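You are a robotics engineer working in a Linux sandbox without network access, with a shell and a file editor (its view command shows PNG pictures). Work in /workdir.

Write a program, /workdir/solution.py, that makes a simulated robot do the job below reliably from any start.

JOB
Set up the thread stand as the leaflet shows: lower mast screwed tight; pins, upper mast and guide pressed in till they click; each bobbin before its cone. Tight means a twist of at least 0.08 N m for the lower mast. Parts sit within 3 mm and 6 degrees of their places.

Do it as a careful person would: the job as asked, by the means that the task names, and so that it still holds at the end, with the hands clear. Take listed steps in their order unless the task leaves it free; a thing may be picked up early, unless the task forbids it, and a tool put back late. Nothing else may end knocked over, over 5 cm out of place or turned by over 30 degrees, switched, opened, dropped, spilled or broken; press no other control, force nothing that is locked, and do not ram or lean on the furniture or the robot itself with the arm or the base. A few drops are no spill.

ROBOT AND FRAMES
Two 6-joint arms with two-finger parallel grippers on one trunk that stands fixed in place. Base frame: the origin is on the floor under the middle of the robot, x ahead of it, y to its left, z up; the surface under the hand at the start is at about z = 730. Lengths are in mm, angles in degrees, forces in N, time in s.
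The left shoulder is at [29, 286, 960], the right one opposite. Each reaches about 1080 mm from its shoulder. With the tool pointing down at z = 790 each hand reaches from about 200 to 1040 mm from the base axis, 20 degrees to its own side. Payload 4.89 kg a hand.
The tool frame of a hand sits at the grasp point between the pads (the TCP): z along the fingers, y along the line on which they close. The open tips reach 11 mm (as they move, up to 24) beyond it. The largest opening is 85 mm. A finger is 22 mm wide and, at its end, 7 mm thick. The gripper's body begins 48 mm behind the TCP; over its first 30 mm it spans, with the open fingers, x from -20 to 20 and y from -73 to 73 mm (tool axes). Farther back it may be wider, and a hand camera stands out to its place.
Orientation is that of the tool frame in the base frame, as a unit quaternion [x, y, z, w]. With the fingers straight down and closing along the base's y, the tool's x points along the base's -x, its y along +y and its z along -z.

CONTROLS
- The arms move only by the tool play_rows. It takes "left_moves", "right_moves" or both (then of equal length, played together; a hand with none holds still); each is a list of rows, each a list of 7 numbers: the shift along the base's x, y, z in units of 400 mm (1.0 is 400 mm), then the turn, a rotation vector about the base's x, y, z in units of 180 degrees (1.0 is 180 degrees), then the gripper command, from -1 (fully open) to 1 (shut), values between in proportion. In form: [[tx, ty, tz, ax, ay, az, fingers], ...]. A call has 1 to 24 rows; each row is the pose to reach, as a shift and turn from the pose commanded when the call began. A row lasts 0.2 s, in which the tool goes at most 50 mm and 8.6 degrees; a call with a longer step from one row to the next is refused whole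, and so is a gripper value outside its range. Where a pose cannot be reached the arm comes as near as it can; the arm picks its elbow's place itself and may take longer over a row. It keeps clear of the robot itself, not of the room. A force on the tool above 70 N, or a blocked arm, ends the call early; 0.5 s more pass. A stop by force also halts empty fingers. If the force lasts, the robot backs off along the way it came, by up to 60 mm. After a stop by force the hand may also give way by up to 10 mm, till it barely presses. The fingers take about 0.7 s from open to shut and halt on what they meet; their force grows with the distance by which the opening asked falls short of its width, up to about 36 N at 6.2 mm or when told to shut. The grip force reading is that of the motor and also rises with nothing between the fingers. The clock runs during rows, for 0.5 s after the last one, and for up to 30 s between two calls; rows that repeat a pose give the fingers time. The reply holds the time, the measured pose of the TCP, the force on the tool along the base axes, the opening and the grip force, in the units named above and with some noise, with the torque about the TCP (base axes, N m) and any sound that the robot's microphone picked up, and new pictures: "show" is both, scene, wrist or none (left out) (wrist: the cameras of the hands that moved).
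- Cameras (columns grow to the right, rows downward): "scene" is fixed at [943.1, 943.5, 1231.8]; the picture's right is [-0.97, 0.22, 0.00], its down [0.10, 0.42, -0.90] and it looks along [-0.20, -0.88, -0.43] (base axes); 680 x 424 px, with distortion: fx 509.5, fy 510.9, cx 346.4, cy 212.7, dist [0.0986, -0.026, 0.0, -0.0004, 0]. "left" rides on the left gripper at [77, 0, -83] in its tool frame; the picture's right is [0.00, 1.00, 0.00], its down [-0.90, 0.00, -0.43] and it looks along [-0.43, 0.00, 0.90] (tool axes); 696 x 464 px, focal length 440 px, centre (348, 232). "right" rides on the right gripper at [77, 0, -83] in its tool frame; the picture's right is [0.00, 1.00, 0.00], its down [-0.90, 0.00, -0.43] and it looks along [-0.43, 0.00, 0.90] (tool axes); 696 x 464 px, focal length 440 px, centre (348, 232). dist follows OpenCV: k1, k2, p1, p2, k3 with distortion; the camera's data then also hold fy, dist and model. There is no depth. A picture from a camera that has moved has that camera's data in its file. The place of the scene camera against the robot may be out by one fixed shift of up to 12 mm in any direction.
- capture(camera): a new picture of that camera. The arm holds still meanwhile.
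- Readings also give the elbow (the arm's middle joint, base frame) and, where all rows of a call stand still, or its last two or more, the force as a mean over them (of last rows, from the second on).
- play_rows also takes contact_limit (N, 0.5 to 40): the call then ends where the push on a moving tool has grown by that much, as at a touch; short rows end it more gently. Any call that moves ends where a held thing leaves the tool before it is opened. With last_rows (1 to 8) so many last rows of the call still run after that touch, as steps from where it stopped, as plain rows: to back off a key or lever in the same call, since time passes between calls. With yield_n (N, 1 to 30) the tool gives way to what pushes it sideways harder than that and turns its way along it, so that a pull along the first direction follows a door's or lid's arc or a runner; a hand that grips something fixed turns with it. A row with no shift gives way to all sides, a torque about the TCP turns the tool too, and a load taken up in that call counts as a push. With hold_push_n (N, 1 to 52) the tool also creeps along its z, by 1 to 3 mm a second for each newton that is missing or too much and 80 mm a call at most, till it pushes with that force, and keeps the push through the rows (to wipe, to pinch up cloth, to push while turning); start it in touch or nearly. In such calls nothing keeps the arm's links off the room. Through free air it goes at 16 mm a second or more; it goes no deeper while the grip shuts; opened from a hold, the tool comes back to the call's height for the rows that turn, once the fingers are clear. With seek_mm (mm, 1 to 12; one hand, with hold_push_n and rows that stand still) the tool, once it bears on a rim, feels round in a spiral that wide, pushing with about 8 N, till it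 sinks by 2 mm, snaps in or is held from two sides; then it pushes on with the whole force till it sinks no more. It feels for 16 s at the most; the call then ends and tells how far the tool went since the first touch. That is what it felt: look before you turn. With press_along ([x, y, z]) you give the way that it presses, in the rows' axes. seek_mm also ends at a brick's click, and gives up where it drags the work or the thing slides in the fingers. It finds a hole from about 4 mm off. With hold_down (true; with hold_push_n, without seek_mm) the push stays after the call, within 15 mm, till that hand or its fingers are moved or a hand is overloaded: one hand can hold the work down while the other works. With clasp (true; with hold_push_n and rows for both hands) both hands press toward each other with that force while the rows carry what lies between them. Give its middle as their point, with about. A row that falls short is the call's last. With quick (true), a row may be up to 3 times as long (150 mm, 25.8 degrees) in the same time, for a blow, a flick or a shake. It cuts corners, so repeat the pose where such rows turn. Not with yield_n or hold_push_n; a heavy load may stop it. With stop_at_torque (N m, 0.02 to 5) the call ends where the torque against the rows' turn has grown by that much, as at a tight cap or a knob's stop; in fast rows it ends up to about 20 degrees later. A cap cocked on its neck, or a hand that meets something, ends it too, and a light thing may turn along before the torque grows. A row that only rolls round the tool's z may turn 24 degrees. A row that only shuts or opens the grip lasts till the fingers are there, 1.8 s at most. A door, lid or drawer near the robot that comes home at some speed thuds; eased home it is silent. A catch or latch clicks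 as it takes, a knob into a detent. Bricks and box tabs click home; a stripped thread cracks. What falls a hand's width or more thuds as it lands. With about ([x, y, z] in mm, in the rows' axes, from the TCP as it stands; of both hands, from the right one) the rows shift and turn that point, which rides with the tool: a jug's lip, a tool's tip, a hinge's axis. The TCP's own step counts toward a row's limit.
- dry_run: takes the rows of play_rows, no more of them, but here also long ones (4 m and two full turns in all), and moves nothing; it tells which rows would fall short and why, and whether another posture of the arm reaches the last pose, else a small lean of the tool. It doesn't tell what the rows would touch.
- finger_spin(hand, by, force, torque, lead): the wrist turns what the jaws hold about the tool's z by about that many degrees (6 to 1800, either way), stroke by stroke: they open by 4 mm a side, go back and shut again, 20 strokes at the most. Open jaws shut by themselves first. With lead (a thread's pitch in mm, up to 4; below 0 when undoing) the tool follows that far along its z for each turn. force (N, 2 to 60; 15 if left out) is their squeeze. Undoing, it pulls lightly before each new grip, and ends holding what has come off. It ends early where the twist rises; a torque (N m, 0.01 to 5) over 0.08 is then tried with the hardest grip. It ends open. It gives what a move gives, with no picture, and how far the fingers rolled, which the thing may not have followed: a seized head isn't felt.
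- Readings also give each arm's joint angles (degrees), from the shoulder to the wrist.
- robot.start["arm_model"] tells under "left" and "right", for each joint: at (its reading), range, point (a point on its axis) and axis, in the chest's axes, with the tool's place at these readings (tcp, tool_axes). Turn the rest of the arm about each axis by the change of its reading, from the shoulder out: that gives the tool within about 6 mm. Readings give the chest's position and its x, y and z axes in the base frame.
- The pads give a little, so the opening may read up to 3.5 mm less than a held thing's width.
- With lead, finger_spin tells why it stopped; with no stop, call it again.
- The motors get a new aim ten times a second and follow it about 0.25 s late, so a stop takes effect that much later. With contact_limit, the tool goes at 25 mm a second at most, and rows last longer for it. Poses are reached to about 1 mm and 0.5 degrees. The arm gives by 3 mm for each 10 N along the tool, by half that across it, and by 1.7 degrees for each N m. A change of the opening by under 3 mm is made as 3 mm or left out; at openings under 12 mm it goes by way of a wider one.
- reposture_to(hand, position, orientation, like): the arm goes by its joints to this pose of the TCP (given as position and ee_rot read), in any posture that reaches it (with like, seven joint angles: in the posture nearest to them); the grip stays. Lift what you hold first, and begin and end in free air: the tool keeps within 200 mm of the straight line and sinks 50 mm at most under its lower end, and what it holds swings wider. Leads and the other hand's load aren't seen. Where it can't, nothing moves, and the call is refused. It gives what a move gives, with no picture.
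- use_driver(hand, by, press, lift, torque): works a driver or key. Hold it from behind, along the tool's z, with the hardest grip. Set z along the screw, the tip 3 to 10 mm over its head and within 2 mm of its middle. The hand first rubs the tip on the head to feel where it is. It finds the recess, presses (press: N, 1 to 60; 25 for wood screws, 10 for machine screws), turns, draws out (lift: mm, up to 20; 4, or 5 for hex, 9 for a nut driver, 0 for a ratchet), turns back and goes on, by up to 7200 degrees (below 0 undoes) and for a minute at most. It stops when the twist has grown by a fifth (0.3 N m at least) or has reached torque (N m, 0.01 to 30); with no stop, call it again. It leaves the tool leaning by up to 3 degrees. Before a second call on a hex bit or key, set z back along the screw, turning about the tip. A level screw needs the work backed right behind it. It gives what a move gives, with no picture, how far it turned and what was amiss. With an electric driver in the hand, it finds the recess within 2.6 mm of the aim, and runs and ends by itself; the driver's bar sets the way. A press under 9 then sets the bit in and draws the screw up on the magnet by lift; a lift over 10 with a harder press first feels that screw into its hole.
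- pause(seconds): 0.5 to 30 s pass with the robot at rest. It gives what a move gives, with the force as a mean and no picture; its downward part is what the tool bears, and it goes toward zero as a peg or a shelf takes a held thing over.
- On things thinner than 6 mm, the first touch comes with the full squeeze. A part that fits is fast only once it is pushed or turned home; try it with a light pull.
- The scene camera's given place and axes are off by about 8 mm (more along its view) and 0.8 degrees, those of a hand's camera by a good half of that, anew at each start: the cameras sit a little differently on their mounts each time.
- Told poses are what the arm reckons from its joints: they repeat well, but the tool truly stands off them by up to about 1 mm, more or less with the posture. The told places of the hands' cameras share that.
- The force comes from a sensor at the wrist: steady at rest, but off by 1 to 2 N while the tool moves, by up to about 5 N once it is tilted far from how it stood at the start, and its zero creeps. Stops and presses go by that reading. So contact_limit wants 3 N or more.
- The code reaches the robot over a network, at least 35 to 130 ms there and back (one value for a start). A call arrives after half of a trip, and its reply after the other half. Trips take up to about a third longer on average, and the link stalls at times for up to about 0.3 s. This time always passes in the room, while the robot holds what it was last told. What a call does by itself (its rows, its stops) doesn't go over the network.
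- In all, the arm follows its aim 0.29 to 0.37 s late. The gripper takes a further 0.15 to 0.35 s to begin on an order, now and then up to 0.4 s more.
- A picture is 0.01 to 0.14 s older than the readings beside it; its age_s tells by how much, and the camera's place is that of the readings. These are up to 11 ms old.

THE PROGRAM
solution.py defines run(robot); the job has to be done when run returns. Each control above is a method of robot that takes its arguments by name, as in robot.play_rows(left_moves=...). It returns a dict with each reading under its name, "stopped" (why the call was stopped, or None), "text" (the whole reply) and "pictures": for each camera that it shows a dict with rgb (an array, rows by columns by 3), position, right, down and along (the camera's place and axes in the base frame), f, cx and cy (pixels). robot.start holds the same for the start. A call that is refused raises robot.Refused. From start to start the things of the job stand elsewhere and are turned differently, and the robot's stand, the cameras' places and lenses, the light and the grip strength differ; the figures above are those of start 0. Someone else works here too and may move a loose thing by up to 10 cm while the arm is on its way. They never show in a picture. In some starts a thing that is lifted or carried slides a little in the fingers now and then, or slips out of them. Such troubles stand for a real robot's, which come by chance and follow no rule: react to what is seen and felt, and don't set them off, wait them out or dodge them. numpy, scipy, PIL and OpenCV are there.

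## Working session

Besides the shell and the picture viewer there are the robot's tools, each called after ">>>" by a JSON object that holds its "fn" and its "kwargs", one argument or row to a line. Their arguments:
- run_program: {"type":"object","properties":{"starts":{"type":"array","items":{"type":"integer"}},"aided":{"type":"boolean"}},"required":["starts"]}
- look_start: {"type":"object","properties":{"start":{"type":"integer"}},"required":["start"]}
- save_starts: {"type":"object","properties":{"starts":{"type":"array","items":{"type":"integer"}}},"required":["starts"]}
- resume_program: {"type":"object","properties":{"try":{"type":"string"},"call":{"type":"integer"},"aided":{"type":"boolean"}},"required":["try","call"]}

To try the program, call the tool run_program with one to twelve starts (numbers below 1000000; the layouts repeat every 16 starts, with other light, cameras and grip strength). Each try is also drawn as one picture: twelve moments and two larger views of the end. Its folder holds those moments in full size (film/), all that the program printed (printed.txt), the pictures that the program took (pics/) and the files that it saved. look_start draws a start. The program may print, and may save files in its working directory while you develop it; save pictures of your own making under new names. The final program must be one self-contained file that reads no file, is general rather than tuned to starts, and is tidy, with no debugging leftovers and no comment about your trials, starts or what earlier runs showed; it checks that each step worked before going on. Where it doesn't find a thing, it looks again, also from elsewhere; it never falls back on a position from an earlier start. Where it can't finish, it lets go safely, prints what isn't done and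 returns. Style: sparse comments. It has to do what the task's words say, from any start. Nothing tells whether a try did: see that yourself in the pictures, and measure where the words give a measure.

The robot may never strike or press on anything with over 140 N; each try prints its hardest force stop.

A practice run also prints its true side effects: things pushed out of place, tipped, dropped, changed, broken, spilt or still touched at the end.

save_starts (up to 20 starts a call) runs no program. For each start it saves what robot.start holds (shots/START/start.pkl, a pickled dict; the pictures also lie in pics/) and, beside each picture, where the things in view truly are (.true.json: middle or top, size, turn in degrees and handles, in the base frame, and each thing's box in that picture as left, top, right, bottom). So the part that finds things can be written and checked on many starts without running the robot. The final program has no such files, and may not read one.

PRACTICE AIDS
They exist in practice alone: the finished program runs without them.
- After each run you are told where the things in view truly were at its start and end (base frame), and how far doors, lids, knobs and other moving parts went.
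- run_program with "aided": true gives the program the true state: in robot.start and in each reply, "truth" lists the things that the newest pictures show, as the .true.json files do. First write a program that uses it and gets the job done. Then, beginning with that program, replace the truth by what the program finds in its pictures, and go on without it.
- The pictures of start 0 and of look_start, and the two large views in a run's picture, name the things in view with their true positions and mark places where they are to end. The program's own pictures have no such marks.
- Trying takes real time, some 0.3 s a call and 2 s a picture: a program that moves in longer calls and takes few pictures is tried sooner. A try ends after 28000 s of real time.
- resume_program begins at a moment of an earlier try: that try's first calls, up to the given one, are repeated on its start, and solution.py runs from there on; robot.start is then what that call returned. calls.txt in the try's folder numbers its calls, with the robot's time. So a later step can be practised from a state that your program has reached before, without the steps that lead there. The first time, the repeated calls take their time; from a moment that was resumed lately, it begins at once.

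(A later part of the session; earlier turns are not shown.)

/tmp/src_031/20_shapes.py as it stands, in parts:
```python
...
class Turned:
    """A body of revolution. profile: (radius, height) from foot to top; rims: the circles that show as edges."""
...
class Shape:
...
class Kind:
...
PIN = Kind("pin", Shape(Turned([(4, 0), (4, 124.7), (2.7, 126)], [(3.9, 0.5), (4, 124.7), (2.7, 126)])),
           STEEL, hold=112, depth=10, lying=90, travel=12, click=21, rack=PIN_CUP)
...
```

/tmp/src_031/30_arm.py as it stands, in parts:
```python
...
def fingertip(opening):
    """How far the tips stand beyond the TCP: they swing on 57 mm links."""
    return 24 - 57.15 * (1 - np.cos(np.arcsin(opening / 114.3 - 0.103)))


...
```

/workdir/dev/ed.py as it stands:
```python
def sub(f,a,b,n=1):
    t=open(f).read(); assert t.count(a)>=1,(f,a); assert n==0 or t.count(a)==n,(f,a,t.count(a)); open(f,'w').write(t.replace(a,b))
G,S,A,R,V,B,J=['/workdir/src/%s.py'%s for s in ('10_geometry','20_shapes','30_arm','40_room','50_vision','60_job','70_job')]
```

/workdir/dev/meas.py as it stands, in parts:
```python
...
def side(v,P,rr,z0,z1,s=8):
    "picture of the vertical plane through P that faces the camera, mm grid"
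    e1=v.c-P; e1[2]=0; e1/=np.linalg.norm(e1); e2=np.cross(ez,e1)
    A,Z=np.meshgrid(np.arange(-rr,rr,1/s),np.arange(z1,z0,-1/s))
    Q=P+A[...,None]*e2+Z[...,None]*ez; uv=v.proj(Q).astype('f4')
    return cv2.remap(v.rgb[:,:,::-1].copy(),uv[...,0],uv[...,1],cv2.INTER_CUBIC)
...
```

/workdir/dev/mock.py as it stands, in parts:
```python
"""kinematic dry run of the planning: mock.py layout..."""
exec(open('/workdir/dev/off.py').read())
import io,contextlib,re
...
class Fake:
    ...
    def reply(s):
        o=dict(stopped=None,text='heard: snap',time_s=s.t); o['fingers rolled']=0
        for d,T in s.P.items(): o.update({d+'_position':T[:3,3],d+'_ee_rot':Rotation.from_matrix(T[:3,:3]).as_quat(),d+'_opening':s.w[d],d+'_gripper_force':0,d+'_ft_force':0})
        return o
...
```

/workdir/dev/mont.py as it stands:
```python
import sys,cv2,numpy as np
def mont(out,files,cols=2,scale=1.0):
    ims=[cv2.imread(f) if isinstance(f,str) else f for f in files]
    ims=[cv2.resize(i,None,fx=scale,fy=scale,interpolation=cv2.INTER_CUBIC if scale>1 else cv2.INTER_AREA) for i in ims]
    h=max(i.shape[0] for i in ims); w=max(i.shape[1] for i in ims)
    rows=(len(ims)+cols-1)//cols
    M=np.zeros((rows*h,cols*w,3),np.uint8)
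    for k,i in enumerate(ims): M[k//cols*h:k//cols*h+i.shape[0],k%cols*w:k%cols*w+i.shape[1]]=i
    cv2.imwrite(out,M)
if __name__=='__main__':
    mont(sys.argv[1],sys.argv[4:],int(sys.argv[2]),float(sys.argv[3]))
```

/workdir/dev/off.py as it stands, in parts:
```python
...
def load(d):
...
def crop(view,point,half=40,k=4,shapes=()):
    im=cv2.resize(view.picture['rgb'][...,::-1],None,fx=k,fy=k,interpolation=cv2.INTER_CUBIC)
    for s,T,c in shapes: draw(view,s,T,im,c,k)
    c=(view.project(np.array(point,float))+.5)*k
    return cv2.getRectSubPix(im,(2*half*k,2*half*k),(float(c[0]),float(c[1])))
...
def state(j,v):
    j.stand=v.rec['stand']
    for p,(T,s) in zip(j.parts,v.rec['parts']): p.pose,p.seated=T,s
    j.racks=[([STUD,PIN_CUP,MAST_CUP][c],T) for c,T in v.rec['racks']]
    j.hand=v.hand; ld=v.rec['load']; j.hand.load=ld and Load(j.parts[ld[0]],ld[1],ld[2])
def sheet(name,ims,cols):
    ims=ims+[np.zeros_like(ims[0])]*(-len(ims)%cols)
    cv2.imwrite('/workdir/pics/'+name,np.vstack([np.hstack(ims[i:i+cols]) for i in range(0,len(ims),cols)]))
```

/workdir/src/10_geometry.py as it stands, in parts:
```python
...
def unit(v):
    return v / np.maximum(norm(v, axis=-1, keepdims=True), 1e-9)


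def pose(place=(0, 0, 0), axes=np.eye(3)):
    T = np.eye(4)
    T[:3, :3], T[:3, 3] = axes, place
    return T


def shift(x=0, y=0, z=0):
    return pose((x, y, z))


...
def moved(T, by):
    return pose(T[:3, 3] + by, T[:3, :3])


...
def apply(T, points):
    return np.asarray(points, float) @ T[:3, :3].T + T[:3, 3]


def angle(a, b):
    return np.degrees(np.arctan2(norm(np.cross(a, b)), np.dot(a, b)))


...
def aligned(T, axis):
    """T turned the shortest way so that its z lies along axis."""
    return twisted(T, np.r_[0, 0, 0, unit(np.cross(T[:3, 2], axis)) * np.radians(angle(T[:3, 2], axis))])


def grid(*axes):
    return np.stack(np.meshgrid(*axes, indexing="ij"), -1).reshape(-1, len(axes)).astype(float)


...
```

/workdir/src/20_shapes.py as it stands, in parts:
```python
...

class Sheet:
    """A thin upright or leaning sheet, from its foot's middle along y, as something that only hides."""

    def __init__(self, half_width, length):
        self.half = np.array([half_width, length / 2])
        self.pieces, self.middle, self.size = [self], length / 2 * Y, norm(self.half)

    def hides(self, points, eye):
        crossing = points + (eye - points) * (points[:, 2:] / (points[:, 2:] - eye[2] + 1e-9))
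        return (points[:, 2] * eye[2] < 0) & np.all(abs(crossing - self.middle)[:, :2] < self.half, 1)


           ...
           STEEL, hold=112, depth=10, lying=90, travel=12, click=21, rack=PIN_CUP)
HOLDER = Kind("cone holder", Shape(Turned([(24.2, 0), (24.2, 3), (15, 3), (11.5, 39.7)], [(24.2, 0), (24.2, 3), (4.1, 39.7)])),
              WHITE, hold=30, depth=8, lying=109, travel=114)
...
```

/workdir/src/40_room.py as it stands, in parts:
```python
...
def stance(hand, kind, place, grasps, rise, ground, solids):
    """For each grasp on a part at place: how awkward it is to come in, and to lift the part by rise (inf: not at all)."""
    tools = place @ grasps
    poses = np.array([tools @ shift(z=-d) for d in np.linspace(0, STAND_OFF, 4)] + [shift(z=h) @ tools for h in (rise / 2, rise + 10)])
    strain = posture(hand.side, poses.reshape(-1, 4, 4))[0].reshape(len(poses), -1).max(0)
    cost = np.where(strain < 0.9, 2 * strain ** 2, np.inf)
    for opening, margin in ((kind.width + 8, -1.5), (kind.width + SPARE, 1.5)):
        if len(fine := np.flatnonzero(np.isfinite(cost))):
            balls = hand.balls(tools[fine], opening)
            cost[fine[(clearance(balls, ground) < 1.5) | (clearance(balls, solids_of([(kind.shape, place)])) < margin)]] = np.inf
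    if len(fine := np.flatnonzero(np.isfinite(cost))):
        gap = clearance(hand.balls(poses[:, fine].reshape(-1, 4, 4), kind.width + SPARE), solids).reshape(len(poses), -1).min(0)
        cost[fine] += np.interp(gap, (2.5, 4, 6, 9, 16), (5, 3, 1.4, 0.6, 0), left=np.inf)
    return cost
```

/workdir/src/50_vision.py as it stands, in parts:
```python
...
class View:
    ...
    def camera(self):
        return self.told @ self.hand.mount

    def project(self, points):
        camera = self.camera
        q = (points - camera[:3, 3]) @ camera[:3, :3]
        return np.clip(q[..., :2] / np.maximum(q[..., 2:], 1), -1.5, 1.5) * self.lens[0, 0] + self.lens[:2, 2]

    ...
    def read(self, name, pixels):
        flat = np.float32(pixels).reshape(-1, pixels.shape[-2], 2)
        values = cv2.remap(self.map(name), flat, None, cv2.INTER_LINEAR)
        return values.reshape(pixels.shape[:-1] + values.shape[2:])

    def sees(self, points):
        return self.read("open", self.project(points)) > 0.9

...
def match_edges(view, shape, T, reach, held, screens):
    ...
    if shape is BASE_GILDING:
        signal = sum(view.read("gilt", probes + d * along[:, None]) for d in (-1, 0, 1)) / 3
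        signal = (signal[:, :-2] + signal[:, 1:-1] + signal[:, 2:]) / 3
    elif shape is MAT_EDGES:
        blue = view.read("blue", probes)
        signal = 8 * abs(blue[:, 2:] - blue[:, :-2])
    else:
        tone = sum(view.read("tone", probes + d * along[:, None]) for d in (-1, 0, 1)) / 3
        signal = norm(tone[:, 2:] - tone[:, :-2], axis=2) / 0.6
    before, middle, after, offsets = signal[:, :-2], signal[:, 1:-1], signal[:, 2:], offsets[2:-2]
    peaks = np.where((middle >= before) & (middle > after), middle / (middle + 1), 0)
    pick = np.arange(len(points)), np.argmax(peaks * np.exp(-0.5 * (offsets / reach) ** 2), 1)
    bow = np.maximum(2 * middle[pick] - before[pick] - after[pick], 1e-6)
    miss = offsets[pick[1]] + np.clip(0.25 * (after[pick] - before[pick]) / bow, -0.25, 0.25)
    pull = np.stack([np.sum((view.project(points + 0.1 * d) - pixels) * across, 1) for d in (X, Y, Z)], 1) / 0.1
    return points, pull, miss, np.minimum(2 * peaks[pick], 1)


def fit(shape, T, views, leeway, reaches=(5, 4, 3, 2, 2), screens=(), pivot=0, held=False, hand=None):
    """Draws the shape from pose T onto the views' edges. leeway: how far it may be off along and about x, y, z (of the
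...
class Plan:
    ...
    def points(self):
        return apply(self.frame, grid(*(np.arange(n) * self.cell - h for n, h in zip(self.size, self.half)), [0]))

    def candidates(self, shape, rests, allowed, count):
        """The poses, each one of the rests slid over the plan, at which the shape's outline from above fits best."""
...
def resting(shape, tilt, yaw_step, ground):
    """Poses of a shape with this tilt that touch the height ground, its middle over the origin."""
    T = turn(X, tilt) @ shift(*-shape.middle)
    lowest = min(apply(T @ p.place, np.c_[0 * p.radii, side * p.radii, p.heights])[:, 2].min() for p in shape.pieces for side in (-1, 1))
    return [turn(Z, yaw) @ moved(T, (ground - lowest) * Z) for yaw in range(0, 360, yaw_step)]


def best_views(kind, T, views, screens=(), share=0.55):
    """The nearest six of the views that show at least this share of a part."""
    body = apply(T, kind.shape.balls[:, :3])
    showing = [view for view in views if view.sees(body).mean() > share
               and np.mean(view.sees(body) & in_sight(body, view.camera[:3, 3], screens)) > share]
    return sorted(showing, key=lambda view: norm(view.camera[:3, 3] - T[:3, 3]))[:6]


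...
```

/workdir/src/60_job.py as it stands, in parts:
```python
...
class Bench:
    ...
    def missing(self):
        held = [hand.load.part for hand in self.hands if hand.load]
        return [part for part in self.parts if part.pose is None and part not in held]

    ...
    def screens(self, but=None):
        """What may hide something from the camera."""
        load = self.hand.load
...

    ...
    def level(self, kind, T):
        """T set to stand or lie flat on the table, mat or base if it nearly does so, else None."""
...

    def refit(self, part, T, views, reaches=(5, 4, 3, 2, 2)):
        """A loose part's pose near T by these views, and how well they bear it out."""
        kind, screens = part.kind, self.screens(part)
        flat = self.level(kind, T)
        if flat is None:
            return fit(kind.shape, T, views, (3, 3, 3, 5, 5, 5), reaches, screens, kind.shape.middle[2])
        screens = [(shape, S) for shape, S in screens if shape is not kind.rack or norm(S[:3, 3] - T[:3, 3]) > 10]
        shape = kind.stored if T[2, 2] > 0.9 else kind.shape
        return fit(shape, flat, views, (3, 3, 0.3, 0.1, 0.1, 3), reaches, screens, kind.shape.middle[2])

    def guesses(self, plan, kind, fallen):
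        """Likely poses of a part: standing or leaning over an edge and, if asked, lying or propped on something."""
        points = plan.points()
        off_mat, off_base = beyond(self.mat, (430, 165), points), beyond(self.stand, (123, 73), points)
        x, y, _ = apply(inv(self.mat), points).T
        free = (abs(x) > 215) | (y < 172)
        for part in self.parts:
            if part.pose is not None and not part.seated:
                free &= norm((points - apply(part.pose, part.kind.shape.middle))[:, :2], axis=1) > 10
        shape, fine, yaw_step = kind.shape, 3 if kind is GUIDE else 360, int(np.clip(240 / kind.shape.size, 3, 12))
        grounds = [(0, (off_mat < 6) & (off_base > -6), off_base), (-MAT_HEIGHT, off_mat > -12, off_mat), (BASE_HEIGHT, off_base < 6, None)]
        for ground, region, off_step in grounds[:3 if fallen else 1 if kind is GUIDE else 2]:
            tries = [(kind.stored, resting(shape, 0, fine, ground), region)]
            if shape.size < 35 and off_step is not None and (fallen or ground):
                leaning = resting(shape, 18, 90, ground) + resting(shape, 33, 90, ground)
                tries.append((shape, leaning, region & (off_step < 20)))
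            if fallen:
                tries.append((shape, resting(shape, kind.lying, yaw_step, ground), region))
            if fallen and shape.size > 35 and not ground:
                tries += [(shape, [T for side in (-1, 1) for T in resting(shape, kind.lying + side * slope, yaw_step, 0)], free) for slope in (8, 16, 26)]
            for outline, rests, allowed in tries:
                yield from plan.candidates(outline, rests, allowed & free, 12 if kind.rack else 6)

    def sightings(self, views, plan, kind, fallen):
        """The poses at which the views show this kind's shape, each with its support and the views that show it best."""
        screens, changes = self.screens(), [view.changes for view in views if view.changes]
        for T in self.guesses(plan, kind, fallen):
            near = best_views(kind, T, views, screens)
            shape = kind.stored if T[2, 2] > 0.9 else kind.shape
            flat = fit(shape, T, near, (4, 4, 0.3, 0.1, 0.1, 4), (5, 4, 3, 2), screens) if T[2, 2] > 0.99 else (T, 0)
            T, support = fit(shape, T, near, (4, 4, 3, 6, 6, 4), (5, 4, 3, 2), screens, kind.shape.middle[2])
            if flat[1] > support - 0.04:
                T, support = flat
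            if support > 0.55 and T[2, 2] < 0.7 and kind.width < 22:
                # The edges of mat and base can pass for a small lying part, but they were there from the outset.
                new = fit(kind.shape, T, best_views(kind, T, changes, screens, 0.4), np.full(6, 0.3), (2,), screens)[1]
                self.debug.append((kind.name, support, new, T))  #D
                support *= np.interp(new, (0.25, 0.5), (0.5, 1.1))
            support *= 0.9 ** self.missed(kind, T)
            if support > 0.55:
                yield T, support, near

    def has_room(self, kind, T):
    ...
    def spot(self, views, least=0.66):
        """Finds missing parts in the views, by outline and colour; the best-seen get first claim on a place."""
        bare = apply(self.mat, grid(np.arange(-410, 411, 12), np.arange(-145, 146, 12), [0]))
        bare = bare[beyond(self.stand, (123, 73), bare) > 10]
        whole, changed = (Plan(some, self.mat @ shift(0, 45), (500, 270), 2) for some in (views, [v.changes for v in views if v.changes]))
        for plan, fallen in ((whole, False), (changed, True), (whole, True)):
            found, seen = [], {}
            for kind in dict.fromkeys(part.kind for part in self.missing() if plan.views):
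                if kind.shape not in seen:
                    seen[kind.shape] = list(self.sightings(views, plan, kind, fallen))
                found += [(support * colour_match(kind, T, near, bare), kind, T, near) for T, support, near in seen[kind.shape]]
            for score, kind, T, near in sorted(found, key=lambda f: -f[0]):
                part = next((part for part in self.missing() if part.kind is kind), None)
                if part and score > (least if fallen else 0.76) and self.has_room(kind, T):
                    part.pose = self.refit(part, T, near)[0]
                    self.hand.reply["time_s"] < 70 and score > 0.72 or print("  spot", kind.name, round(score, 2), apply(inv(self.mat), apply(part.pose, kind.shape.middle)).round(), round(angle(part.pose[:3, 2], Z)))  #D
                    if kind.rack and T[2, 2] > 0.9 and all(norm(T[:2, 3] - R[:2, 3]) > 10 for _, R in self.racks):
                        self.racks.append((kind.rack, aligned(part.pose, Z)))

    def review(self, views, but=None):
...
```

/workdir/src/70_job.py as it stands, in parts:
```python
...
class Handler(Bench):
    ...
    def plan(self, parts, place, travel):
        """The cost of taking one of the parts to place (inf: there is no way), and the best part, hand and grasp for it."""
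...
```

```bash
cd /workdir && cat > /tmp/a.py <<'E'
exec(open('/workdir/dev/off.py').read())
ims=[]
for s,mid,views in ((114,[589,708,802],None),(117,[919,219,743],None),(120,[1002,225,743],None),(119,None,None)):
    j,V,r=load('runs/032_start%d'%s)
    if mid is None: mid=apply(j.mat,[-105,118,4]); W=V[21:54]
    else: W=V[29:62]
    mid=np.array(mid,float)
    W=[v for v in W if v.sees(mid[None]+[[0,0,0],[40,40,0],[-40,-40,0],[40,-40,0],[-40,40,0]]).all()]
    W=sorted(W,key=lambda v:norm(v.camera[:3,3]-mid))[:4]
    print(s,[V.index(v) for v in W],[round(norm(v.camera[:3,3]-mid)) for v in W])
    ims+=[crop(v,mid,110,2) for v in W]
sheet('a.png',ims,4)
E
OMP_NUM_THREADS=1 python3 /tmp/a.py
```

```text
114 [31, 56, 35, 48] [275, 312, 334, 339]
117 [29, 31, 35, 61] [323, 353, 391, 391]
120 [29, 30, 34, 47] [335, 360, 388, 395]
119 [23, 48, 22, 36] [317, 332, 357, 360]
```

View /workdir/pics/a.png

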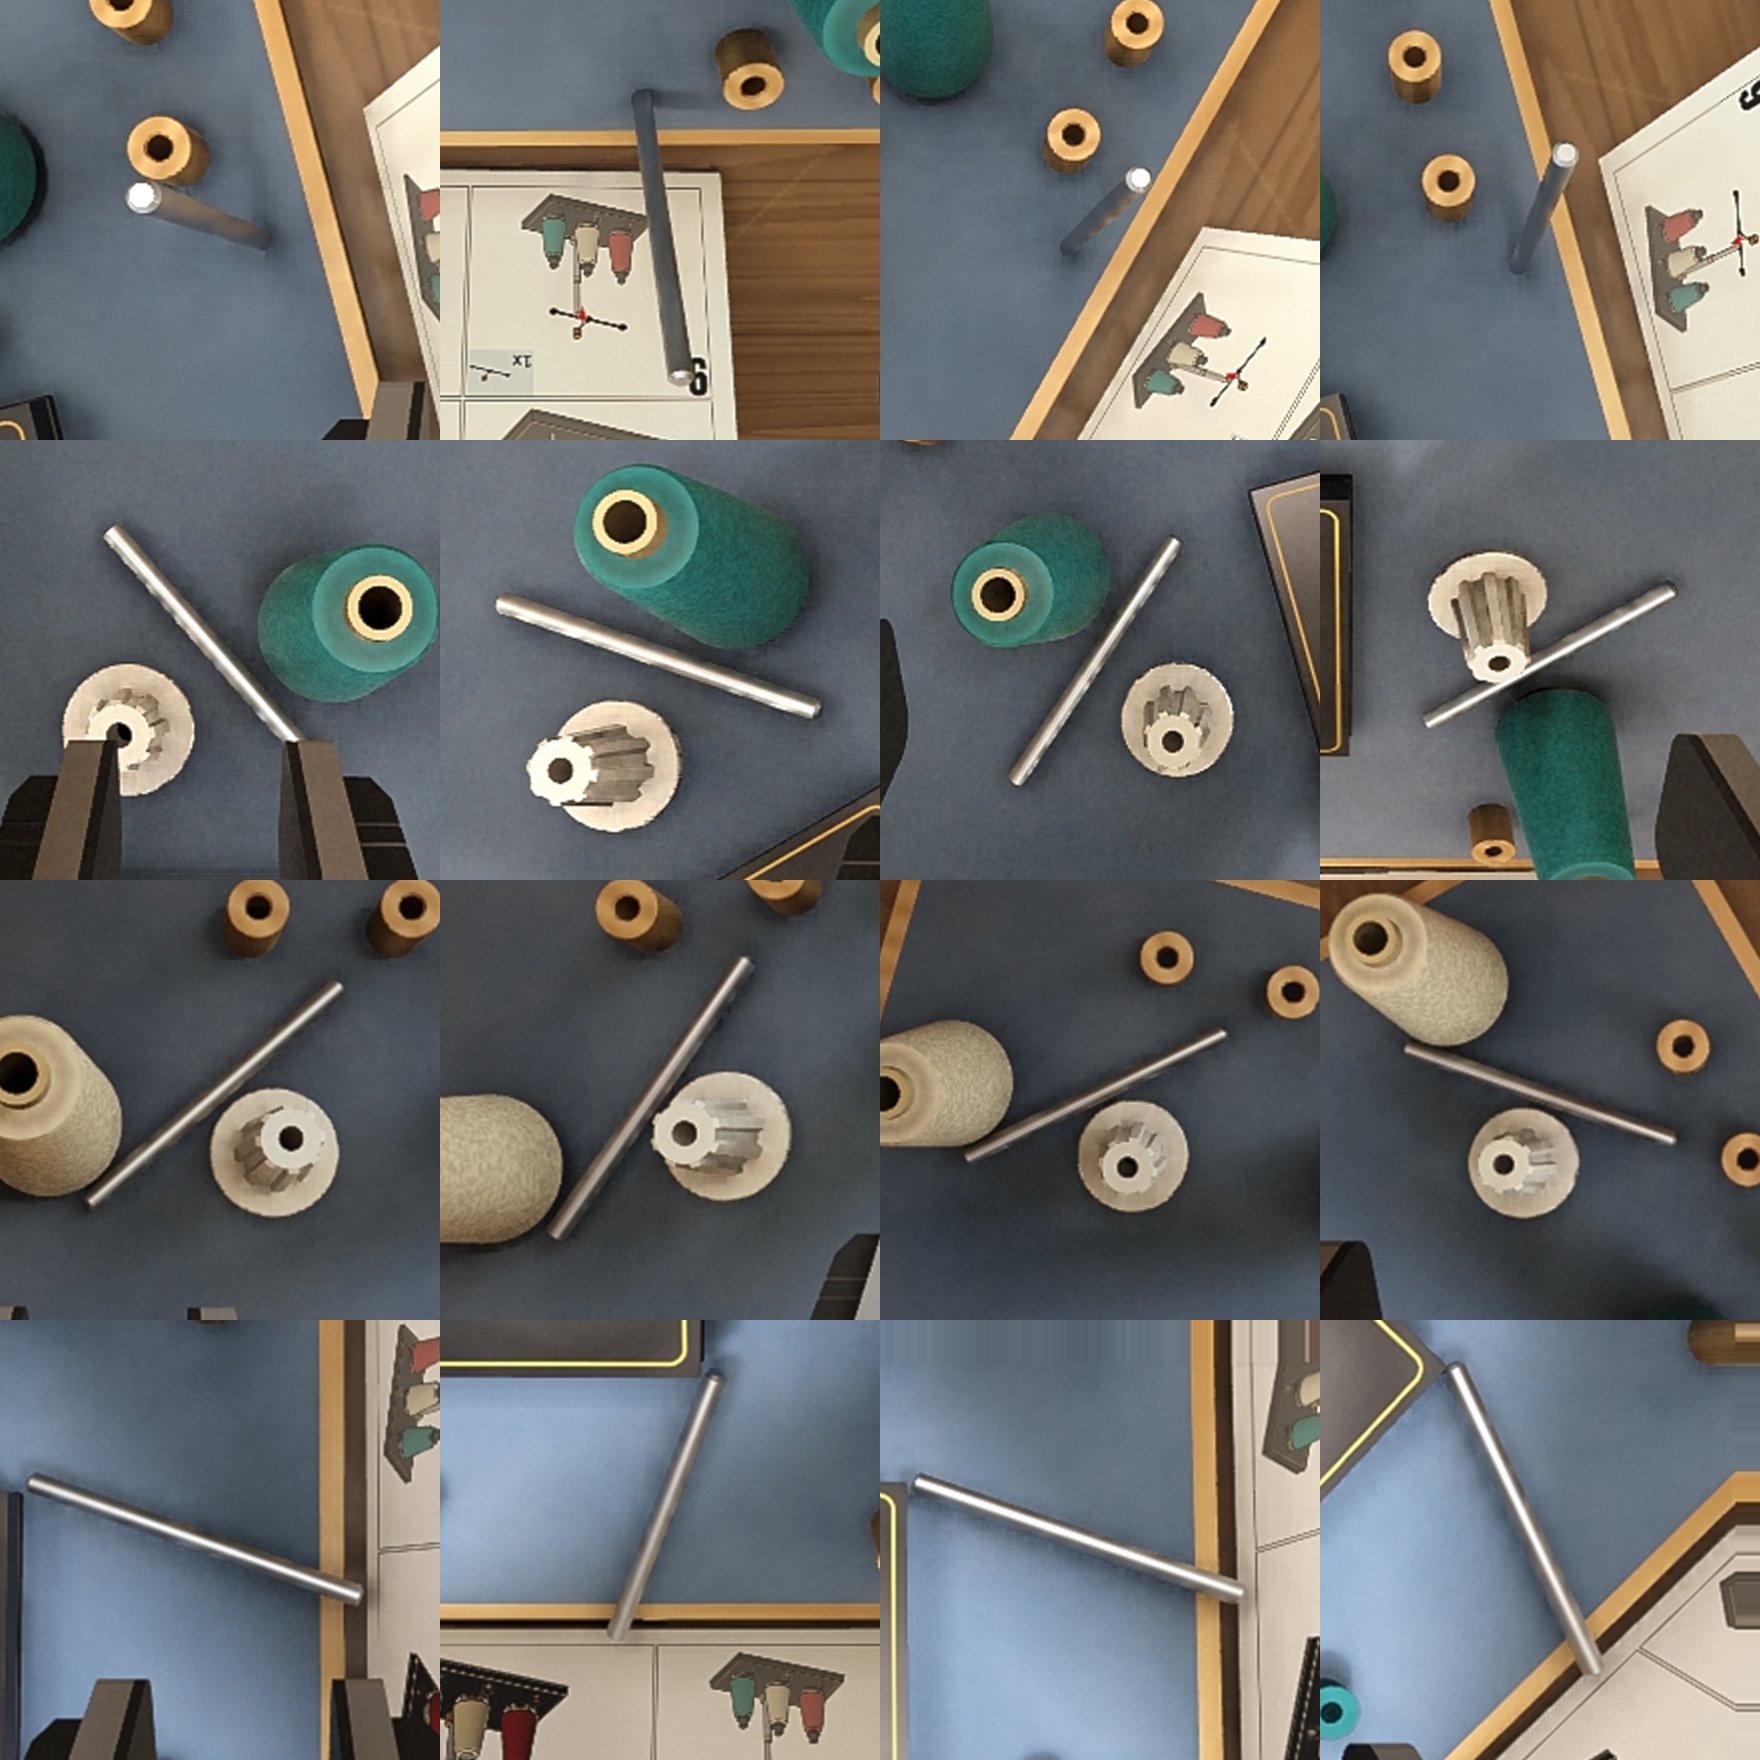

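```bash
cd /workdir && grep -n "slipped out" -A6 runs/032_start116/printed.txt | sed -E 's/( ?\[v[0-9]+ c[0-9]+\]){3,}/ .../g' | cut -c1-300; cat > /tmp/b.py <<'E'
exec(open('/workdir/dev/off.py').read())
def tpose(t):
    return t
for s,vs,guess in ((117,(29,62),([-155,37,4],[-251,-45,4])),(120,(29,62),([-312,88,4],[-408,6,4])),(119,(21,54),([-129,51,4],[-79,167,4]))):
    j,V,r=load('runs/032_start%d'%s); state(j,V[vs[0]]); W=V[vs[0]:vs[1]]
    a,b=apply(j.mat,np.array(guess,float)); T0=aligned(pose((a+b)/2),unit(b-a))@shift(z=-63)
    tr=[t for v in W for t in v.rec['truth'] or [] if t['name']=='spool pin' and t.get('tilt',0)>45][0]
    near=best_views(PIN,T0,W,j.screens())
    print(s,tr['centre'])
    for rad in (4,3.6,3.3,3,2.7,2.4,2.1):
        sh=Shape(Turned([(rad,0),(rad,126)],[(3.6,.5),(3.6,125.5)]))
        T,sup=fit(sh,T0,near,(4,4,3,6,6,4),(8,5,4,3,2),j.screens(),63)
        one=[fit(sh,T,[v],(3,3,.3,.1,.1,3),(5,4,3,2),j.screens(),63)[1] for v in near]
        print('  ',rad,round(sup,2),(apply(T,63*Z)-tr['centre']).round(1),round(angle(T[:3,2],Z),1),np.round(one,2))
E
OMP_NUM_THREADS=1 python3 /tmp/b.py
```

```text
25:pin: it slipped out of the fingers
26- [v51 c141] [v52 c143] seat 0.83 [ 4.2  4.4 -0.2] ...   lying pin 0.56 new 0.00 [-120.  -78.   -0.] 85
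27-   lying pin 0.72 new 0.00 [  1. 166.   5.] 91
28- ...   lying pin 0.72 new 0.35 [-300. -163.   -4.] 90
29-   lying pin 0.71 new 0.35 [-298. -161.    5.] 93
30- ...   lying pin 0.70 new 0.36 [-132. -161.    2.] 93
31-   lying pin 0.67 new 0.34 [-300. -161.    3.] 93
117 [919.0, 219.0, 743.0]
   4 0.66 [ 1.3  0.4 -1.8] 89.9 [0.75 0.74 0.82 0.6  0.57 0.69]
   3.6 0.68 [ 1.1  0.5 -1.3] 90.3 [0.57 0.75 0.8  0.67 0.61 0.75]
   3.3 0.65 [ 0.3  0.4 -0.4] 90.7 [0.69 0.73 0.56 0.66 0.66 0.79]
   3 0.71 [ 0.   0.5 -0.2] 90.8 [0.81 0.85 0.67 0.75 0.75 0.83]
   2.7 0.74 [-0.   0.4 -0.1] 90.6 [0.79 0.88 0.75 0.77 0.79 0.78]
   2.4 0.74 [-0.   0.6 -0.6] 91.1 [0.66 0.84 0.83 0.81 0.8  0.72]
   2.1 0.67 [ 0.4  0.7 -0.2] 91.6 [0.65 0.74 0.79 0.8  0.76 0.64]
120 [1004.0, 225.0, 743.0]
   4 0.58 [-2.2  0.  -1.9] 86.1 [0.66 0.61 0.59 0.68 0.64 0.62]
   3.6 0.57 [-3.4  0.7 -1.6] 94.0 [0.59 0.53 0.63 0.55 0.52 0.65]
   3.3 0.57 [-3.4  0.7 -0.9] 93.7 [0.58 0.5  0.67 0.53 0.54 0.69]
   3 0.58 [-3.4  0.6 -0.2] 93.0 [0.57 0.65 0.68 0.57 0.55 0.67]
   2.7 0.6 [-3.9  0.3  1.6] 90.5 [0.54 0.61 0.67 0.61 0.58 0.65]
   2.4 0.55 [-3.2  0.4  0.7] 91.7 [0.52 0.57 0.66 0.58 0.53 0.57]
   2.1 0.58 [-1.4  0.3 -0.9] 91.5 [0.56 0.61 0.61 0.68 0.68 0.66]
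119 [561.0, 655.0, 743.0]
   4 0.6 [-0.8 -0.4 -1.7] 91.1 [0.6  0.62 0.57 0.62 0.61 0.62]
   3.6 0.59 [-0.7 -0.2 -1.6] 90.8 [0.65 0.62 0.67 0.63 0.59 0.62]
   3.3 0.57 [-0.6  0.1 -1.7] 90.7 [0.7  0.76 0.55 0.63 0.58 0.59]
   3 0.54 [-0.3  0.8 -1.3] 92.1 [0.57 0.59 0.56 0.58 0.55 0.55]
   2.7 0.55 [-0.2  0.9 -0.7] 92.0 [0.64 0.59 0.6  0.62 0.58 0.58]
   2.4 0.56 [-0.1  1.  -0.9] 91.3 [0.69 0.6  0.58 0.68 0.63 0.66]
   2.1 0.61 [-0.4  0.5 -1. ] 90.8 [0.67 0.63 0.59 0.69 0.68 0.66]
```

```bash
cd /workdir && grep -v "^   lying" runs/032_start120/printed.txt | sed -E 's/( ?\[v[0-9]+ c[0-9]+\]){3,}/ .../g' | cut -c1-220 | sed -n 12,40p; echo; grep -v "^   lying" runs/032_start119/printed.txt | sed -E 's/( ?\[v[0-9]+ c[0-9]+\]){3,}/ .../g' | cut -c1-260 | sed -n 8,32p; cat dev/calls.py; python3 dev/calls.py runs/032_start120 319 328
```

```text
plan pin left cost 0 tilt 30 tip 103.3 [v23 c72] close 0.92 [ 0.  -0.2 -0.1] 0.0 grip 8.1/8.0 28N
 [v24 c77] [v25 c79] hand 0.83 0.83 [-0.1  0.   0. ] -0.1   stand 0.98/0.67 [-0.1 -0.2  0.1]  sunk 5.7 [0.5 0.1]  left 6.3 [1.1, -1.9, 0.5]  push left 0.1 True [-1.3, -1.2, 22.1] [v26 c86] seat 0.77 [-0.   0.4 -0.1]  OK 
plan pin left cost 0 tilt 40 tip 104.3 [v27 c88] close 0.90 [-0.  -0.1  0.1] 0.0 grip 8.1/8.0 29N
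 [v28 c93] DROP pin [-310.   97.  151.]
  !! 95 heard: thud
pin: dropped on purpose
 ...   lying pin 0.72 new 0.00 [-342.  160.    1.] 90
 ...   lying pin 0.55 new 0.61 [-411.   10.    3.] 90
 ...   lying pin 0.58 new 0.59 [-317.   93.   -2.] 88
 ...  spot pin 0.64 [-355.   52.    8.] 95
   TRUTH spool pin [ 3.4 -0.  -4.3] 90
solution.py:1258: RuntimeWarning: invalid value encountered in arcsin
  print("plan", part.kind.name, hand.side, "cost 0 tilt %.0f" % np.degrees(np.arcsin(-grasp[2, 0])), "tip %.1f" % (grasp @ [0, 0, fingertip(part.kind.width), 1])[2], end="")  #D
plan pin left cost 0 tilt nan tip 94.0 [v62 c166] close 0.59 [ 1.7  4.7 -0.8] 1.5 grip 0.0/8.0 23N
pin: the fingers didn't close on it
 ...   lying pin 0.82 new 0.00 [-405. -157.    9.] 94
 ...   lying pin 0.63 new 0.72 [-407.    4.    4.] 89
 ...   lying pin 0.63 new 0.74 [-407.    4.    5.] 90
 ...  spot pin 0.59 [-354.   51.    4.] 90
   TRUTH spool pin [ 2.  -0.3  0.1] 90
plan pin left cost 0 tilt nan tip 112.0 [v96 c242] close 0.55 [ 0.1  0.7 -0.2] 0.3 grip 0.0/8.0 19N
  !! 248 stopped in row 1 (left hand): the held thing left the tool; the commanded pose is now the measured one
pin: the left arm fell short of its pose (stopped in row 1 (left hand): the held thing left the tool; the commanded pose is now the measured one)
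 ...   lying pin 0.64 new 0.00 [-343.  159.    2.] 91
 ...   lying pin 0.56 new 0.64 [-409.    7.   -1.] 88
 ...   lying pin 0.58 new 0.62 [-410.    8.   -2.] 87
 ...  spot pin 0.62 [-369.   46.    7.] 91
   TRUTH spool pin [-2.8  0.1 -2.6] 90
plan pin left cost 0 tilt 90 tip 22.0 [v130 c320] close 0.64 [-4.8 -1.  -2.1] 0.7 grip 0.0/8.0 24N

 [v18 c55] seat 0.87 [ 0.2 -0.5 -0. ]  OK t 196
plan pin left cost 0 tilt 0 tip 102.0 [v19 c57] close 0.92 [-0.1  0.  -0. ] 0.0 grip 7.9/8.0 43N
 [v20 c62] DROP pin [-128.   43.   52.]
pin: dropped on purpose
 ...   lying pin 0.73 new 0.00 [-215.  159.    1.] 90
 ...   lying pin 0.60 new 0.59 [-129.   51.   -1.] 88
 ...   lying pin 0.59 new 0.60 [-129.   51.   -1.] 88
 ...  spot pin 0.62 [-100.  115.   10.] 95
   TRUTH spool pin [ 2.1  2.  -5.9] 90
plan pin left cost 0 tilt 0 tip 102.0 [v54 c136] close 0.90 [ 0.1  0.  -0.4] 0.0 grip 7.9/8.0 43N
 [v55 c141] [v56 c143] hand 0.84 0.84 [-0.  -0.1 -0.1] 0.0   stand 0.91/0.55 [ 0.1 -0.1 -0.2]  sunk 2.1 [-0.2  0.5]  sunk 6.5 [0.3 0.2]  left 5.5 [-0.7, -0.3, 4.3]  push left -1.0 True [-1.5, -0.6, 1.5] [v57 c151] seat 0.86 [-2.4  1.5 -0. ]  OK t 448
plan pin left cost 0 tilt 0 tip 102.0 [v58 c153] close 0.91 [-0.1  0.2 -0.3] 0.1 grip 7.9/8.0 43N
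 [v59 c158] [v60 c160] hand 0.81 0.81 [-0.  -0.1 -0. ] 0.1   stand 0.93/0.54 [ 0.1  0.2 -0.1]  sunk 6.3 [ 0.1 -0.3]  left 5.7 [-0.6, -0.5, 0.7]  push left -0.3 True [-0.5, 0.6, 0.4] [v61 c166] seat 0.79 [-0.2 -0.2  0. ]  OK t 476
plan pin left cost 0 tilt 75 tip 95.0 [v62 c168] close 0.60 [-3.7  3.4 -0.5] 2.5 grip 0.0/8.0 33N
  !! 174 stopped in row 2 (left hand): the held thing left the tool; the commanded pose is now the measured one
pin: the left arm fell short of its pose (stopped in row 2 (left hand): the held thing left the tool; the commanded pose is now the measured one)
 ...   lying pin 0.67 new 0.00 [-217.  159.    6.] 92
 ...   lying pin 0.67 new 0.68 [-129.   51.    2.] 89
 ...   lying pin 0.65 new 0.68 [-129.   51.    2.] 90
 ...  spot pin 0.61 [-105.  118.    4.] 90
   TRUTH spool pin [ 0.4 -1.2  0.6] 90
plan pin left cost 0 tilt 75 tip 94.5 [v96 c246] close 0.74 [4.6 0.4 0.3] 0.3 grip 7.9/8.0 43N
 [v97 c252] [v98 c255] hand 0.60 0.85 [ 4.7 -0.   0.9] 0.1 SLID  stand 0.77/0.26 [ 0.2 -0.2 -0.1]  sunk -0.0 [0.2 0.5]  sunk -0.3 [-0.1 -0.7]  sunk 5.8 [0.2 0.3]  left 6.2 [0.3, -3.6, -0.9]  push left 1.0 True [0.2, -3.2, -0.1] [v99 c265] seat 0.81 [1.4 1.6 0.
plan cone holder left cost 0 tilt 30 tip 23.1 [v100 c269] close 0.89 [ 0.2 -1.  -0. ] 0.0 grip 26.4/26.4 43N
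 [v101 c274] [v102 c276] hand 0.84 0.84 [ 0.1 -0.2  0.4] 0.1   stand 0.96/0.53 [-0.5 -0.3 -0.1]  lean 0.89 [0.7 2.4 0. ]  sunk 8.6 [-0.2 -0. ]  left 0.3 [-1.1, 0.3, 0.7] [v103 c284] seat 0.91 [-1.   0.4  0. ]  OK t 794
import pickle,sys,numpy as np
r=pickle.load(open(sys.argv[1]+'/rec.pkl','rb')); side=sys.argv[4] if len(sys.argv)>4 else 'left'
t0=None
for i,(n,k,o) in enumerate(r['log'],1):
    if int(sys.argv[2])<=i<=int(sys.argv[3]):
        if n=='capture': print(i,'capture'); continue
        rows=k.get(side+'_moves'); d=np.round(np.array(rows[-1][:3])*400,1).tolist() if rows else ''
        extra=[l for l in o['text'].splitlines() if l.startswith(('heard','stopped'))]
        print(i,'t%.1f'%o['time_s'],n if n!='play_rows' else '%dr'%len(rows or []),d,{a:b for a,b in k.items() if 'moves' not in a} or '',o[side+'_position'],'F',o[side+'_ft_force'],'w',o[side+'_opening'],' '.join(e[:8]+'..'+e[-28:] if len(e)>40 else e for e in extra))
319 t922.3 23r [284.4, -29.0, -119.5]  [952.4, 188.5, 830.7] F [0.1, -1.5, 3.3] w 23.7 
320 capture
321 t923.9 3r [3.4, -3.2, -14.8]  [955.9, 184.9, 815.9] F [0.1, -1.6, 3.7] w 23.7 
322 t927.2 13r [27.3, -1.2, -47.6] {'contact_limit': 6} [983.7, 184.2, 768.5] F [0.0, -2.3, 3.2] w 23.7 
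323 t928.6 8r [4.5, -0.3, -7.8] {'contact_limit': 4} [983.7, 184.2, 768.4] F [-0.1, -2.1, 3.4] w 23.7 stopped ..as far along as the tool got
324 t930.1 1r [0.0, 0.0, 0.0]  [983.7, 184.2, 768.4] F [-0.2, -2.3, 3.0] w 0.0 
325 t932.5 8r [-34.6, 1.9, 60.8]  [948.8, 185.8, 828.4] F [0.5, -1.7, 2.9] w 0.0 
326 t933.8 1r [0.0, 0.0, 0.0]  [948.8, 185.8, 828.4] F [0.6, -1.8, 2.7] w 24.1 
327 t937.0 12r [-10.6, 165.4, 126.8]  [938.4, 351.5, 956.1] F [0.9, -1.5, 0.5] w 24.1 
328 capture
```

```bash
cd /workdir && cp -r src /tmp/src_032 && cat dev/ed.py && cat > /tmp/e.py <<'E'
exec(open('/workdir/dev/ed.py').read())
sub(S,'''class Sheet:''','''class Band:
    """A polished rod on its side. Its flanks mirror the mat, so it shows as a light band along its axis, and by its ends."""

    def __init__(self, radius, length):
        self.radius = radius
        self.points = np.vstack([grid([0], [0], np.arange(5, length - 4, 4)), grid([0] * 3, [0], [0.3, length - 0.3])])
        self.inner = (self.points[:, 2:] > 1) & (self.points[:, 2:] < length - 1)

    def outline(self, eye):
        return self.points, np.where(self.inner, Z, unit(np.cross(Z, eye)))


class Sheet:''')
sub(V,'''        signal = norm(tone[:, 2:] - tone[:, :-2], axis=2) / 0.6
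''','''        signal = norm(tone[:, 2:] - tone[:, :-2], axis=2) / 0.6
    if isinstance(shape, Band):
        radius = across[:, None] * view.lens[0, 0] * shape.radius / norm(points - camera[:3, 3], axis=1)[:, None, None]
        left, *middle, right = (view.read("tone", probes[:, 1:-1] + f * radius).sum(2) for f in (-1.3, -0.5, -0.25, 0, 0.25, 0.5, 1.3))
        signal = np.where(abs(ways @ T[:3, 2:3]) > 0.9, np.maximum(np.mean(middle, 0) - (left + right) / 2 - abs(left - right) / 4, 0) / 2, signal)
''')
E
python3 /tmp/e.py; cat > /tmp/b.py <<'E'
exec(open('/workdir/dev/off.py').read())
sh=Band(4,126)
for s,vs,guess,close in ((117,(29,62),([-155,37,4],[-251,-45,4]),[]),(120,(29,62),([-312,88,4],[-408,6,4]),[62,96,130]),(119,(21,54),([-129,51,4],[-79,167,4]),[62,96])):
    j,V,r=load('runs/032_start%d'%s); state(j,V[vs[0]]); W=V[vs[0]:vs[1]]
    a,b=apply(j.mat,np.array(guess,float)); T0=aligned(pose((a+b)/2),unit(b-a))@shift(z=-63)
    tr=[t for v in W for t in v.rec['truth'] or [] if t['name']=='spool pin' and t.get('tilt',0)>45][0]
    near=best_views(PIN,T0,W,j.screens())
    print(s,tr['centre'])
    for k in range(3):
        T,sup=fit(sh,moved(T0,np.random.default_rng(k).normal(0,2,3)),near,(4,4,3,6,6,4),(8,5,4,3,2),j.screens(),63)
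        one=[fit(sh,T,[v],(3,3,.3,.1,.1,3),(5,4,3,2),j.screens(),63)[1] for v in near]
        ch=[v.changes for v in W if v.changes]
        new=fit(sh,T,best_views(PIN,T,ch,j.screens(),.4),np.full(6,.3),(2,),j.screens())[1]
        print('  ',round(sup,2),round(new,2),(apply(T,63*Z)-tr['centre']).round(1),round(angle(T[:3,2],Z),1),np.round(one,2))
    for c in close:
        v=V[c]; t=[t for t in v.rec['truth'] if t['name']=='spool pin' and t.get('tilt',0)>45][0]
        T1,sup=fit(sh,T,[v],(3,3,.3,.1,.1,3),(10,8,6,4,3,2),j.screens(),63); print('   close',c,round(sup,2),(apply(T1,63*Z)-t['centre']).round(1))
    for g in (([-300,162,4],[-174,162,4]),([-425,39,4],[-425,-87,4]),([-60,-92,20],[66,-92,20])):
        a,b=apply(j.mat,np.array(g,float)); T0=aligned(pose((a+b)/2),unit(b-a))@shift(z=-63)
        T,sup=fit(sh,T0,best_views(PIN,T0,W,j.screens()),(4,4,3,6,6,4),(8,5,4,3,2),j.screens(),63)
        new=fit(sh,T,best_views(PIN,T,ch,j.screens(),.4),np.full(6,.3),(2,),j.screens())[1]
        print('   false',round(sup,2),round(new,2))
E
OMP_NUM_THREADS=1 python3 /tmp/b.py
```

```text
def sub(f,a,b,n=1):
    t=open(f).read(); assert t.count(a)>=1,(f,a); assert n==0 or t.count(a)==n,(f,a,t.count(a)); open(f,'w').write(t.replace(a,b))
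G,S,A,R,V,B,J=['/workdir/src/%s.py'%s for s in ('10_geometry','20_shapes','30_arm','40_room','50_vision','60_job','70_job')]
117 [919.0, 219.0, 743.0]
   0.94 0.91 [0.6 0.6 1.2] 90.1 [0.98 0.98 0.96 0.97 0.99 0.91]
   0.94 0.91 [0.6 0.6 1.1] 90.1 [0.97 0.98 0.96 0.97 0.99 0.91]
   0.93 0.91 [0.6 0.6 1.1] 90.0 [0.98 0.98 0.96 0.97 0.99 0.91]
   false 0.81 0.13
   false 0.86 0.07
   false 0.84 0.11
120 [1004.0, 225.0, 743.0]
   0.93 0.92 [ 0.1 -0.2  2.2] 89.5 [0.94 0.93 0.93 0.92 0.95 0.95]
   0.93 0.92 [ 0.1 -0.2  2.2] 89.5 [0.95 0.93 0.93 0.92 0.95 0.96]
   0.93 0.92 [ 0.2 -0.2  2.1] 89.5 [0.95 0.93 0.93 0.92 0.95 0.96]
   close 62 0.9 [ 0.1 -0.3  2.1]
   close 96 0.8 [-0.1 -0.   2.1]
   close 130 0.86 [-0.2  0.1  2.2]
   false 0.85 0.08
   false 0.1 0.04
   false 0.8 0.09
119 [561.0, 655.0, 743.0]
   0.82 0.87 [-0.9  1.1  1.9] 89.3 [0.83 0.88 0.9  0.92 0.89 0.92]
   0.82 0.86 [-0.9  1.1  1.9] 89.3 [0.82 0.88 0.9  0.93 0.89 0.92]
   0.82 0.88 [-0.2  0.7  2.3] 90.8 [0.81 0.9  0.92 0.92 0.92 0.95]
   close 62 0.89 [-0.2  0.3  2.3]
   close 96 0.9 [-0.5  0.1  2.3]
   false 0.84 0.05
   false 0.84 0.05
   false 0.74 0.11
```

```bash
cd /workdir && cat > /tmp/e.py <<'E'
exec(open('/workdir/dev/ed.py').read())
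sub(V,'''        radius = across[:, None] * view.lens[0, 0] * shape.radius / norm(points - camera[:3, 3], axis=1)[:, None, None]
        left, *middle, right = (view.read("tone", probes[:, 1:-1] + f * radius).sum(2) for f in (-1.3, -0.5, -0.25, 0, 0.25, 0.5, 1.3))
        signal = np.where(abs(ways @ T[:3, 2:3]) > 0.9, np.maximum(np.mean(middle, 0) - (left + right) / 2 - abs(left - right) / 4, 0) / 2, signal)
''','''        radius = across * view.lens[0, 0] * shape.radius / norm(points - camera[:3, 3], axis=1, keepdims=True)
        gleam = view.project(points + shape.radius / 2 * Z) - pixels
        left, *middle, right = (view.read("tone", probes[:, 1:-1] + (gleam + f * radius)[:, None]).sum(2)
                                for f in (-1.3, -0.5, -0.25, 0, 0.25, 0.5, 1.3))
        band = np.maximum(np.mean(middle, 0) - (left + right) / 2 - abs(left - right) / 4, 0) / 2
        signal = np.where(abs(ways @ T[:3, 2:3]) > 0.9, band, signal)
''')
sub(S,'''HOLDER = Kind(''','''LYING_PIN = Band(4, 126)
HOLDER = Kind(''')
sub(B,'''    def refit(self, part, T, views, reaches=(5, 4, 3, 2, 2)):
        """A loose part's pose near T by these views, and how well they bear it out."""
        kind, screens = part.kind, self.screens(part)
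        flat = self.level(kind, T)
        if flat is None:
            return fit(kind.shape, T, views, (3, 3, 3, 5, 5, 5), reaches, screens, kind.shape.middle[2])
        screens = [(shape, S) for shape, S in screens if shape is not kind.rack or norm(S[:3, 3] - T[:3, 3]) > 10]
        shape = kind.stored if T[2, 2] > 0.9 else kind.shape
        return fit(shape, flat, views, (3, 3, 0.3, 0.1, 0.1, 3), reaches, screens, kind.shape.middle[2])
''','''    def rack_at(self, T):
        return next((R for _, R in self.racks if T[2, 2] > 0.9 and norm(T[:3, 3] - R[:3, 3]) < 10), None)

    def refit(self, part, T, views, reaches=(5, 4, 3, 2, 2)):
        """A loose part's pose near T by these views, and how well they bear it out."""
        kind, flat, rack = part.kind, self.level(part.kind, T), self.rack_at(T)
        screens = [(shape, S) for shape, S in self.screens(part) if S is not rack]
        shape = LYING_PIN if kind is PIN and T[2, 2] < 0.7 else kind.shape if rack is None else kind.stored
        T, leeway = (T, (3, 3, 3, 5, 5, 5)) if flat is None else (flat, (3, 3, 0.3, 0.1, 0.1, 3))
        return fit(shape, T, views, leeway, reaches, screens, kind.shape.middle[2])
''')
sub(B,'''        """Likely poses of a part: standing or leaning over an edge and, if asked, lying or propped on something."""''',
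'''        """Likely shapes and poses of a part: standing or leaning over an edge and, if asked, lying or propped on something."""''')
sub(B,'''            if fallen:
                tries.append(''','''            if fallen and kind.rack:
                tries.append((shape, resting(shape, 0, fine, ground), region))
            if fallen:
                tries.append(''')
sub(B,'''                yield from plan.candidates(outline, rests, allowed & free, 12 if kind.rack else 6)
''','''                for T in plan.candidates(outline, rests, allowed & free, 12 if kind.rack else 6):
                    yield LYING_PIN if kind is PIN and T[2, 2] < 0.7 else outline, T
''')
sub(B,'''        """The poses at which the views show this kind's shape, each with its support and the views that show it best."""''',
'''        """Where the views show this kind: the shape seen, its pose, its support and the views that show it best."""''')
sub(B,'''        for T in self.guesses(plan, kind, fallen):
            near = best_views(kind, T, views, screens)
            shape = kind.stored if T[2, 2] > 0.9 else kind.shape
''','''        for shape, T in self.guesses(plan, kind, fallen):
            near = best_views(kind, T, views, screens)
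''')
sub(B,'''new = fit(kind.shape, T, best''','''new = fit(shape, T, best''')
sub(B,'''                yield T, support, near
''','''                yield shape, T, support, near
''')
sub(B,'''kind, T, near) for T, support, near in seen[kind.shape]]
            for score, kind, T, near in sorted''','''kind, shape, T, near) for shape, T, support, near in seen[kind.shape]]
            for score, kind, shape, T, near in sorted''')
sub(B,'''                    part.pose = self.refit(part, T, near)[0]
''','''                    if kind.rack and shape is kind.stored and self.rack_at(T) is None:
                        self.racks.append((kind.rack, aligned(T, Z)))
                    part.pose = self.refit(part, T, near)[0]
''')
sub(B,'''                    if kind.rack and T[2, 2] > 0.9 and all(norm(T[:2, 3] - R[:2, 3]) > 10 for _, R in self.racks):
                        self.racks.append((kind.rack, aligned(part.pose, Z)))
''','')
sub(R,'''    cost = np.where(strain < 0.9, 2 * strain ** 2, np.inf)
''','''    cost = np.where(strain < 0.9, 2 * strain ** 2, np.inf)
    if kind.rack:
        # Tips that stop short of a lying rod's axis go on down to the ground, which takes level jaws.
        short = np.sum((grasps @ [0, 0, fingertip(kind.width), 1])[:, :2] * grasps[:, :2, 2], 1) < 2
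        cost[short & (abs(tools[:, 2, 1]) > 0.13)] = np.inf
''')
sub(J,'''np.degrees(np.arcsin(-grasp[2, 0]))''','''np.degrees(np.arcsin(np.clip(-grasp[2, 0], -1, 1)))''')
E
python3 /tmp/e.py; cat > /tmp/b.py <<'E'
exec(open('/workdir/dev/off.py').read())
import io
for s in sys.argv[1:]:
    j,V,r=load('runs/032_start%s'%s)
    sp=[p for p in r['spots'] if p['n']==17][0]
    W=V[sp['view']-sp['n']:sp['view']]; state(j,W[-1]); j.hand.load=None
    for p,(T,st) in zip(j.parts,sp['parts']): p.pose,p.seated=T,st
    j.hand.reply['time_s']=999; miss=j.missing(); t=time.process_time(); j.debug=[]
    j.spot(W)
    print(s,'cpu',round(time.process_time()-t),[(n,round(s,2),round(w,2)) for n,s,w,T in sorted(j.debug,key=lambda d:-d[2])[:5]])
    tr=[t for v in W for t in v.rec['truth'] or []]
    for p in miss:
        if p.pose is not None:
            c=apply(p.pose,p.kind.shape.top/2*Z); t=min(tr,key=lambda t:norm(t['centre']-c)); print('   TRUTH',t['name'],(t['centre']-c).round(1),t.get('tilt'),round(angle(p.pose[:3,2],Z),1))
    pickle.dump(([(p.pose,p.seated) for p in j.parts],V.index(W[-1])),open('/tmp/st%s.pkl'%s,'wb'))
E
export OMP_NUM_THREADS=1; python3 /tmp/b.py 114 117 > /tmp/o1 2>&1 & python3 /tmp/b.py 120 119 116; wait; cat /tmp/o1
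```

```text
  spot pin 0.86 [-358.   54.    4.] 90
120 cpu 15 [('pin', np.float64(0.87), np.float64(0.89)), ('pin', np.float64(0.87), np.float64(0.89)), ('pin', np.float64(0.87), np.float64(0.89)), ('pin', np.float64(0.87), np.float64(0.88)), ('pin', np.float64(0.86), np.float64(0.88))]
   TRUTH spool pin [-0.3 -0.3  0.3] 90 90.0
  spot pin 0.88 [-102.  117.    4.] 90
119 cpu 13 [('pin', np.float64(0.86), np.float64(0.87)), ('pin', np.float64(0.86), np.float64(0.85)), ('pin', np.float64(0.83), np.float64(0.79)), ('pin', np.float64(0.81), np.float64(0.76)), ('pin', np.float64(0.76), np.float64(0.76))]
   TRUTH spool pin [-0.1 -0.6  0.2] 90 90.0
  spot pin 0.78 [-154.    6.   13.] 100
116 cpu 14 [('pin', np.float64(0.71), np.float64(0.73)), ('pin', np.float64(0.71), np.float64(0.73)), ('pin', np.float64(0.64), np.float64(0.7)), ('pin', np.float64(0.68), np.float64(0.69)), ('pin', np.float64(0.58), np.float64(0.59))]
   TRUTH spool pin [ 0.8 -1.8  1.5] 100 99.9
  spot pin 0.85 [-157.  141.   70.] 0
114 cpu 13 [('pin', np.float64(0.59), np.float64(0.07)), ('pin', np.float64(0.55), np.float64(0.05))]
   TRUTH spool pin [-0.3  0.4  0.2] 2 0.0
  spot pin 0.84 [-209.  -10.    4.] 90
117 cpu 15 [('pin', np.float64(0.93), np.float64(0.91)), ('pin', np.float64(0.93), np.float64(0.91)), ('pin', np.float64(0.92), np.float64(0.9)), ('pin', np.float64(0.92), np.float64(0.9)), ('pin', np.float64(0.58), np.float64(0.46))]
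   TRUTH spool pin [-0.7 -1.1  0.6] 90 90.0
```

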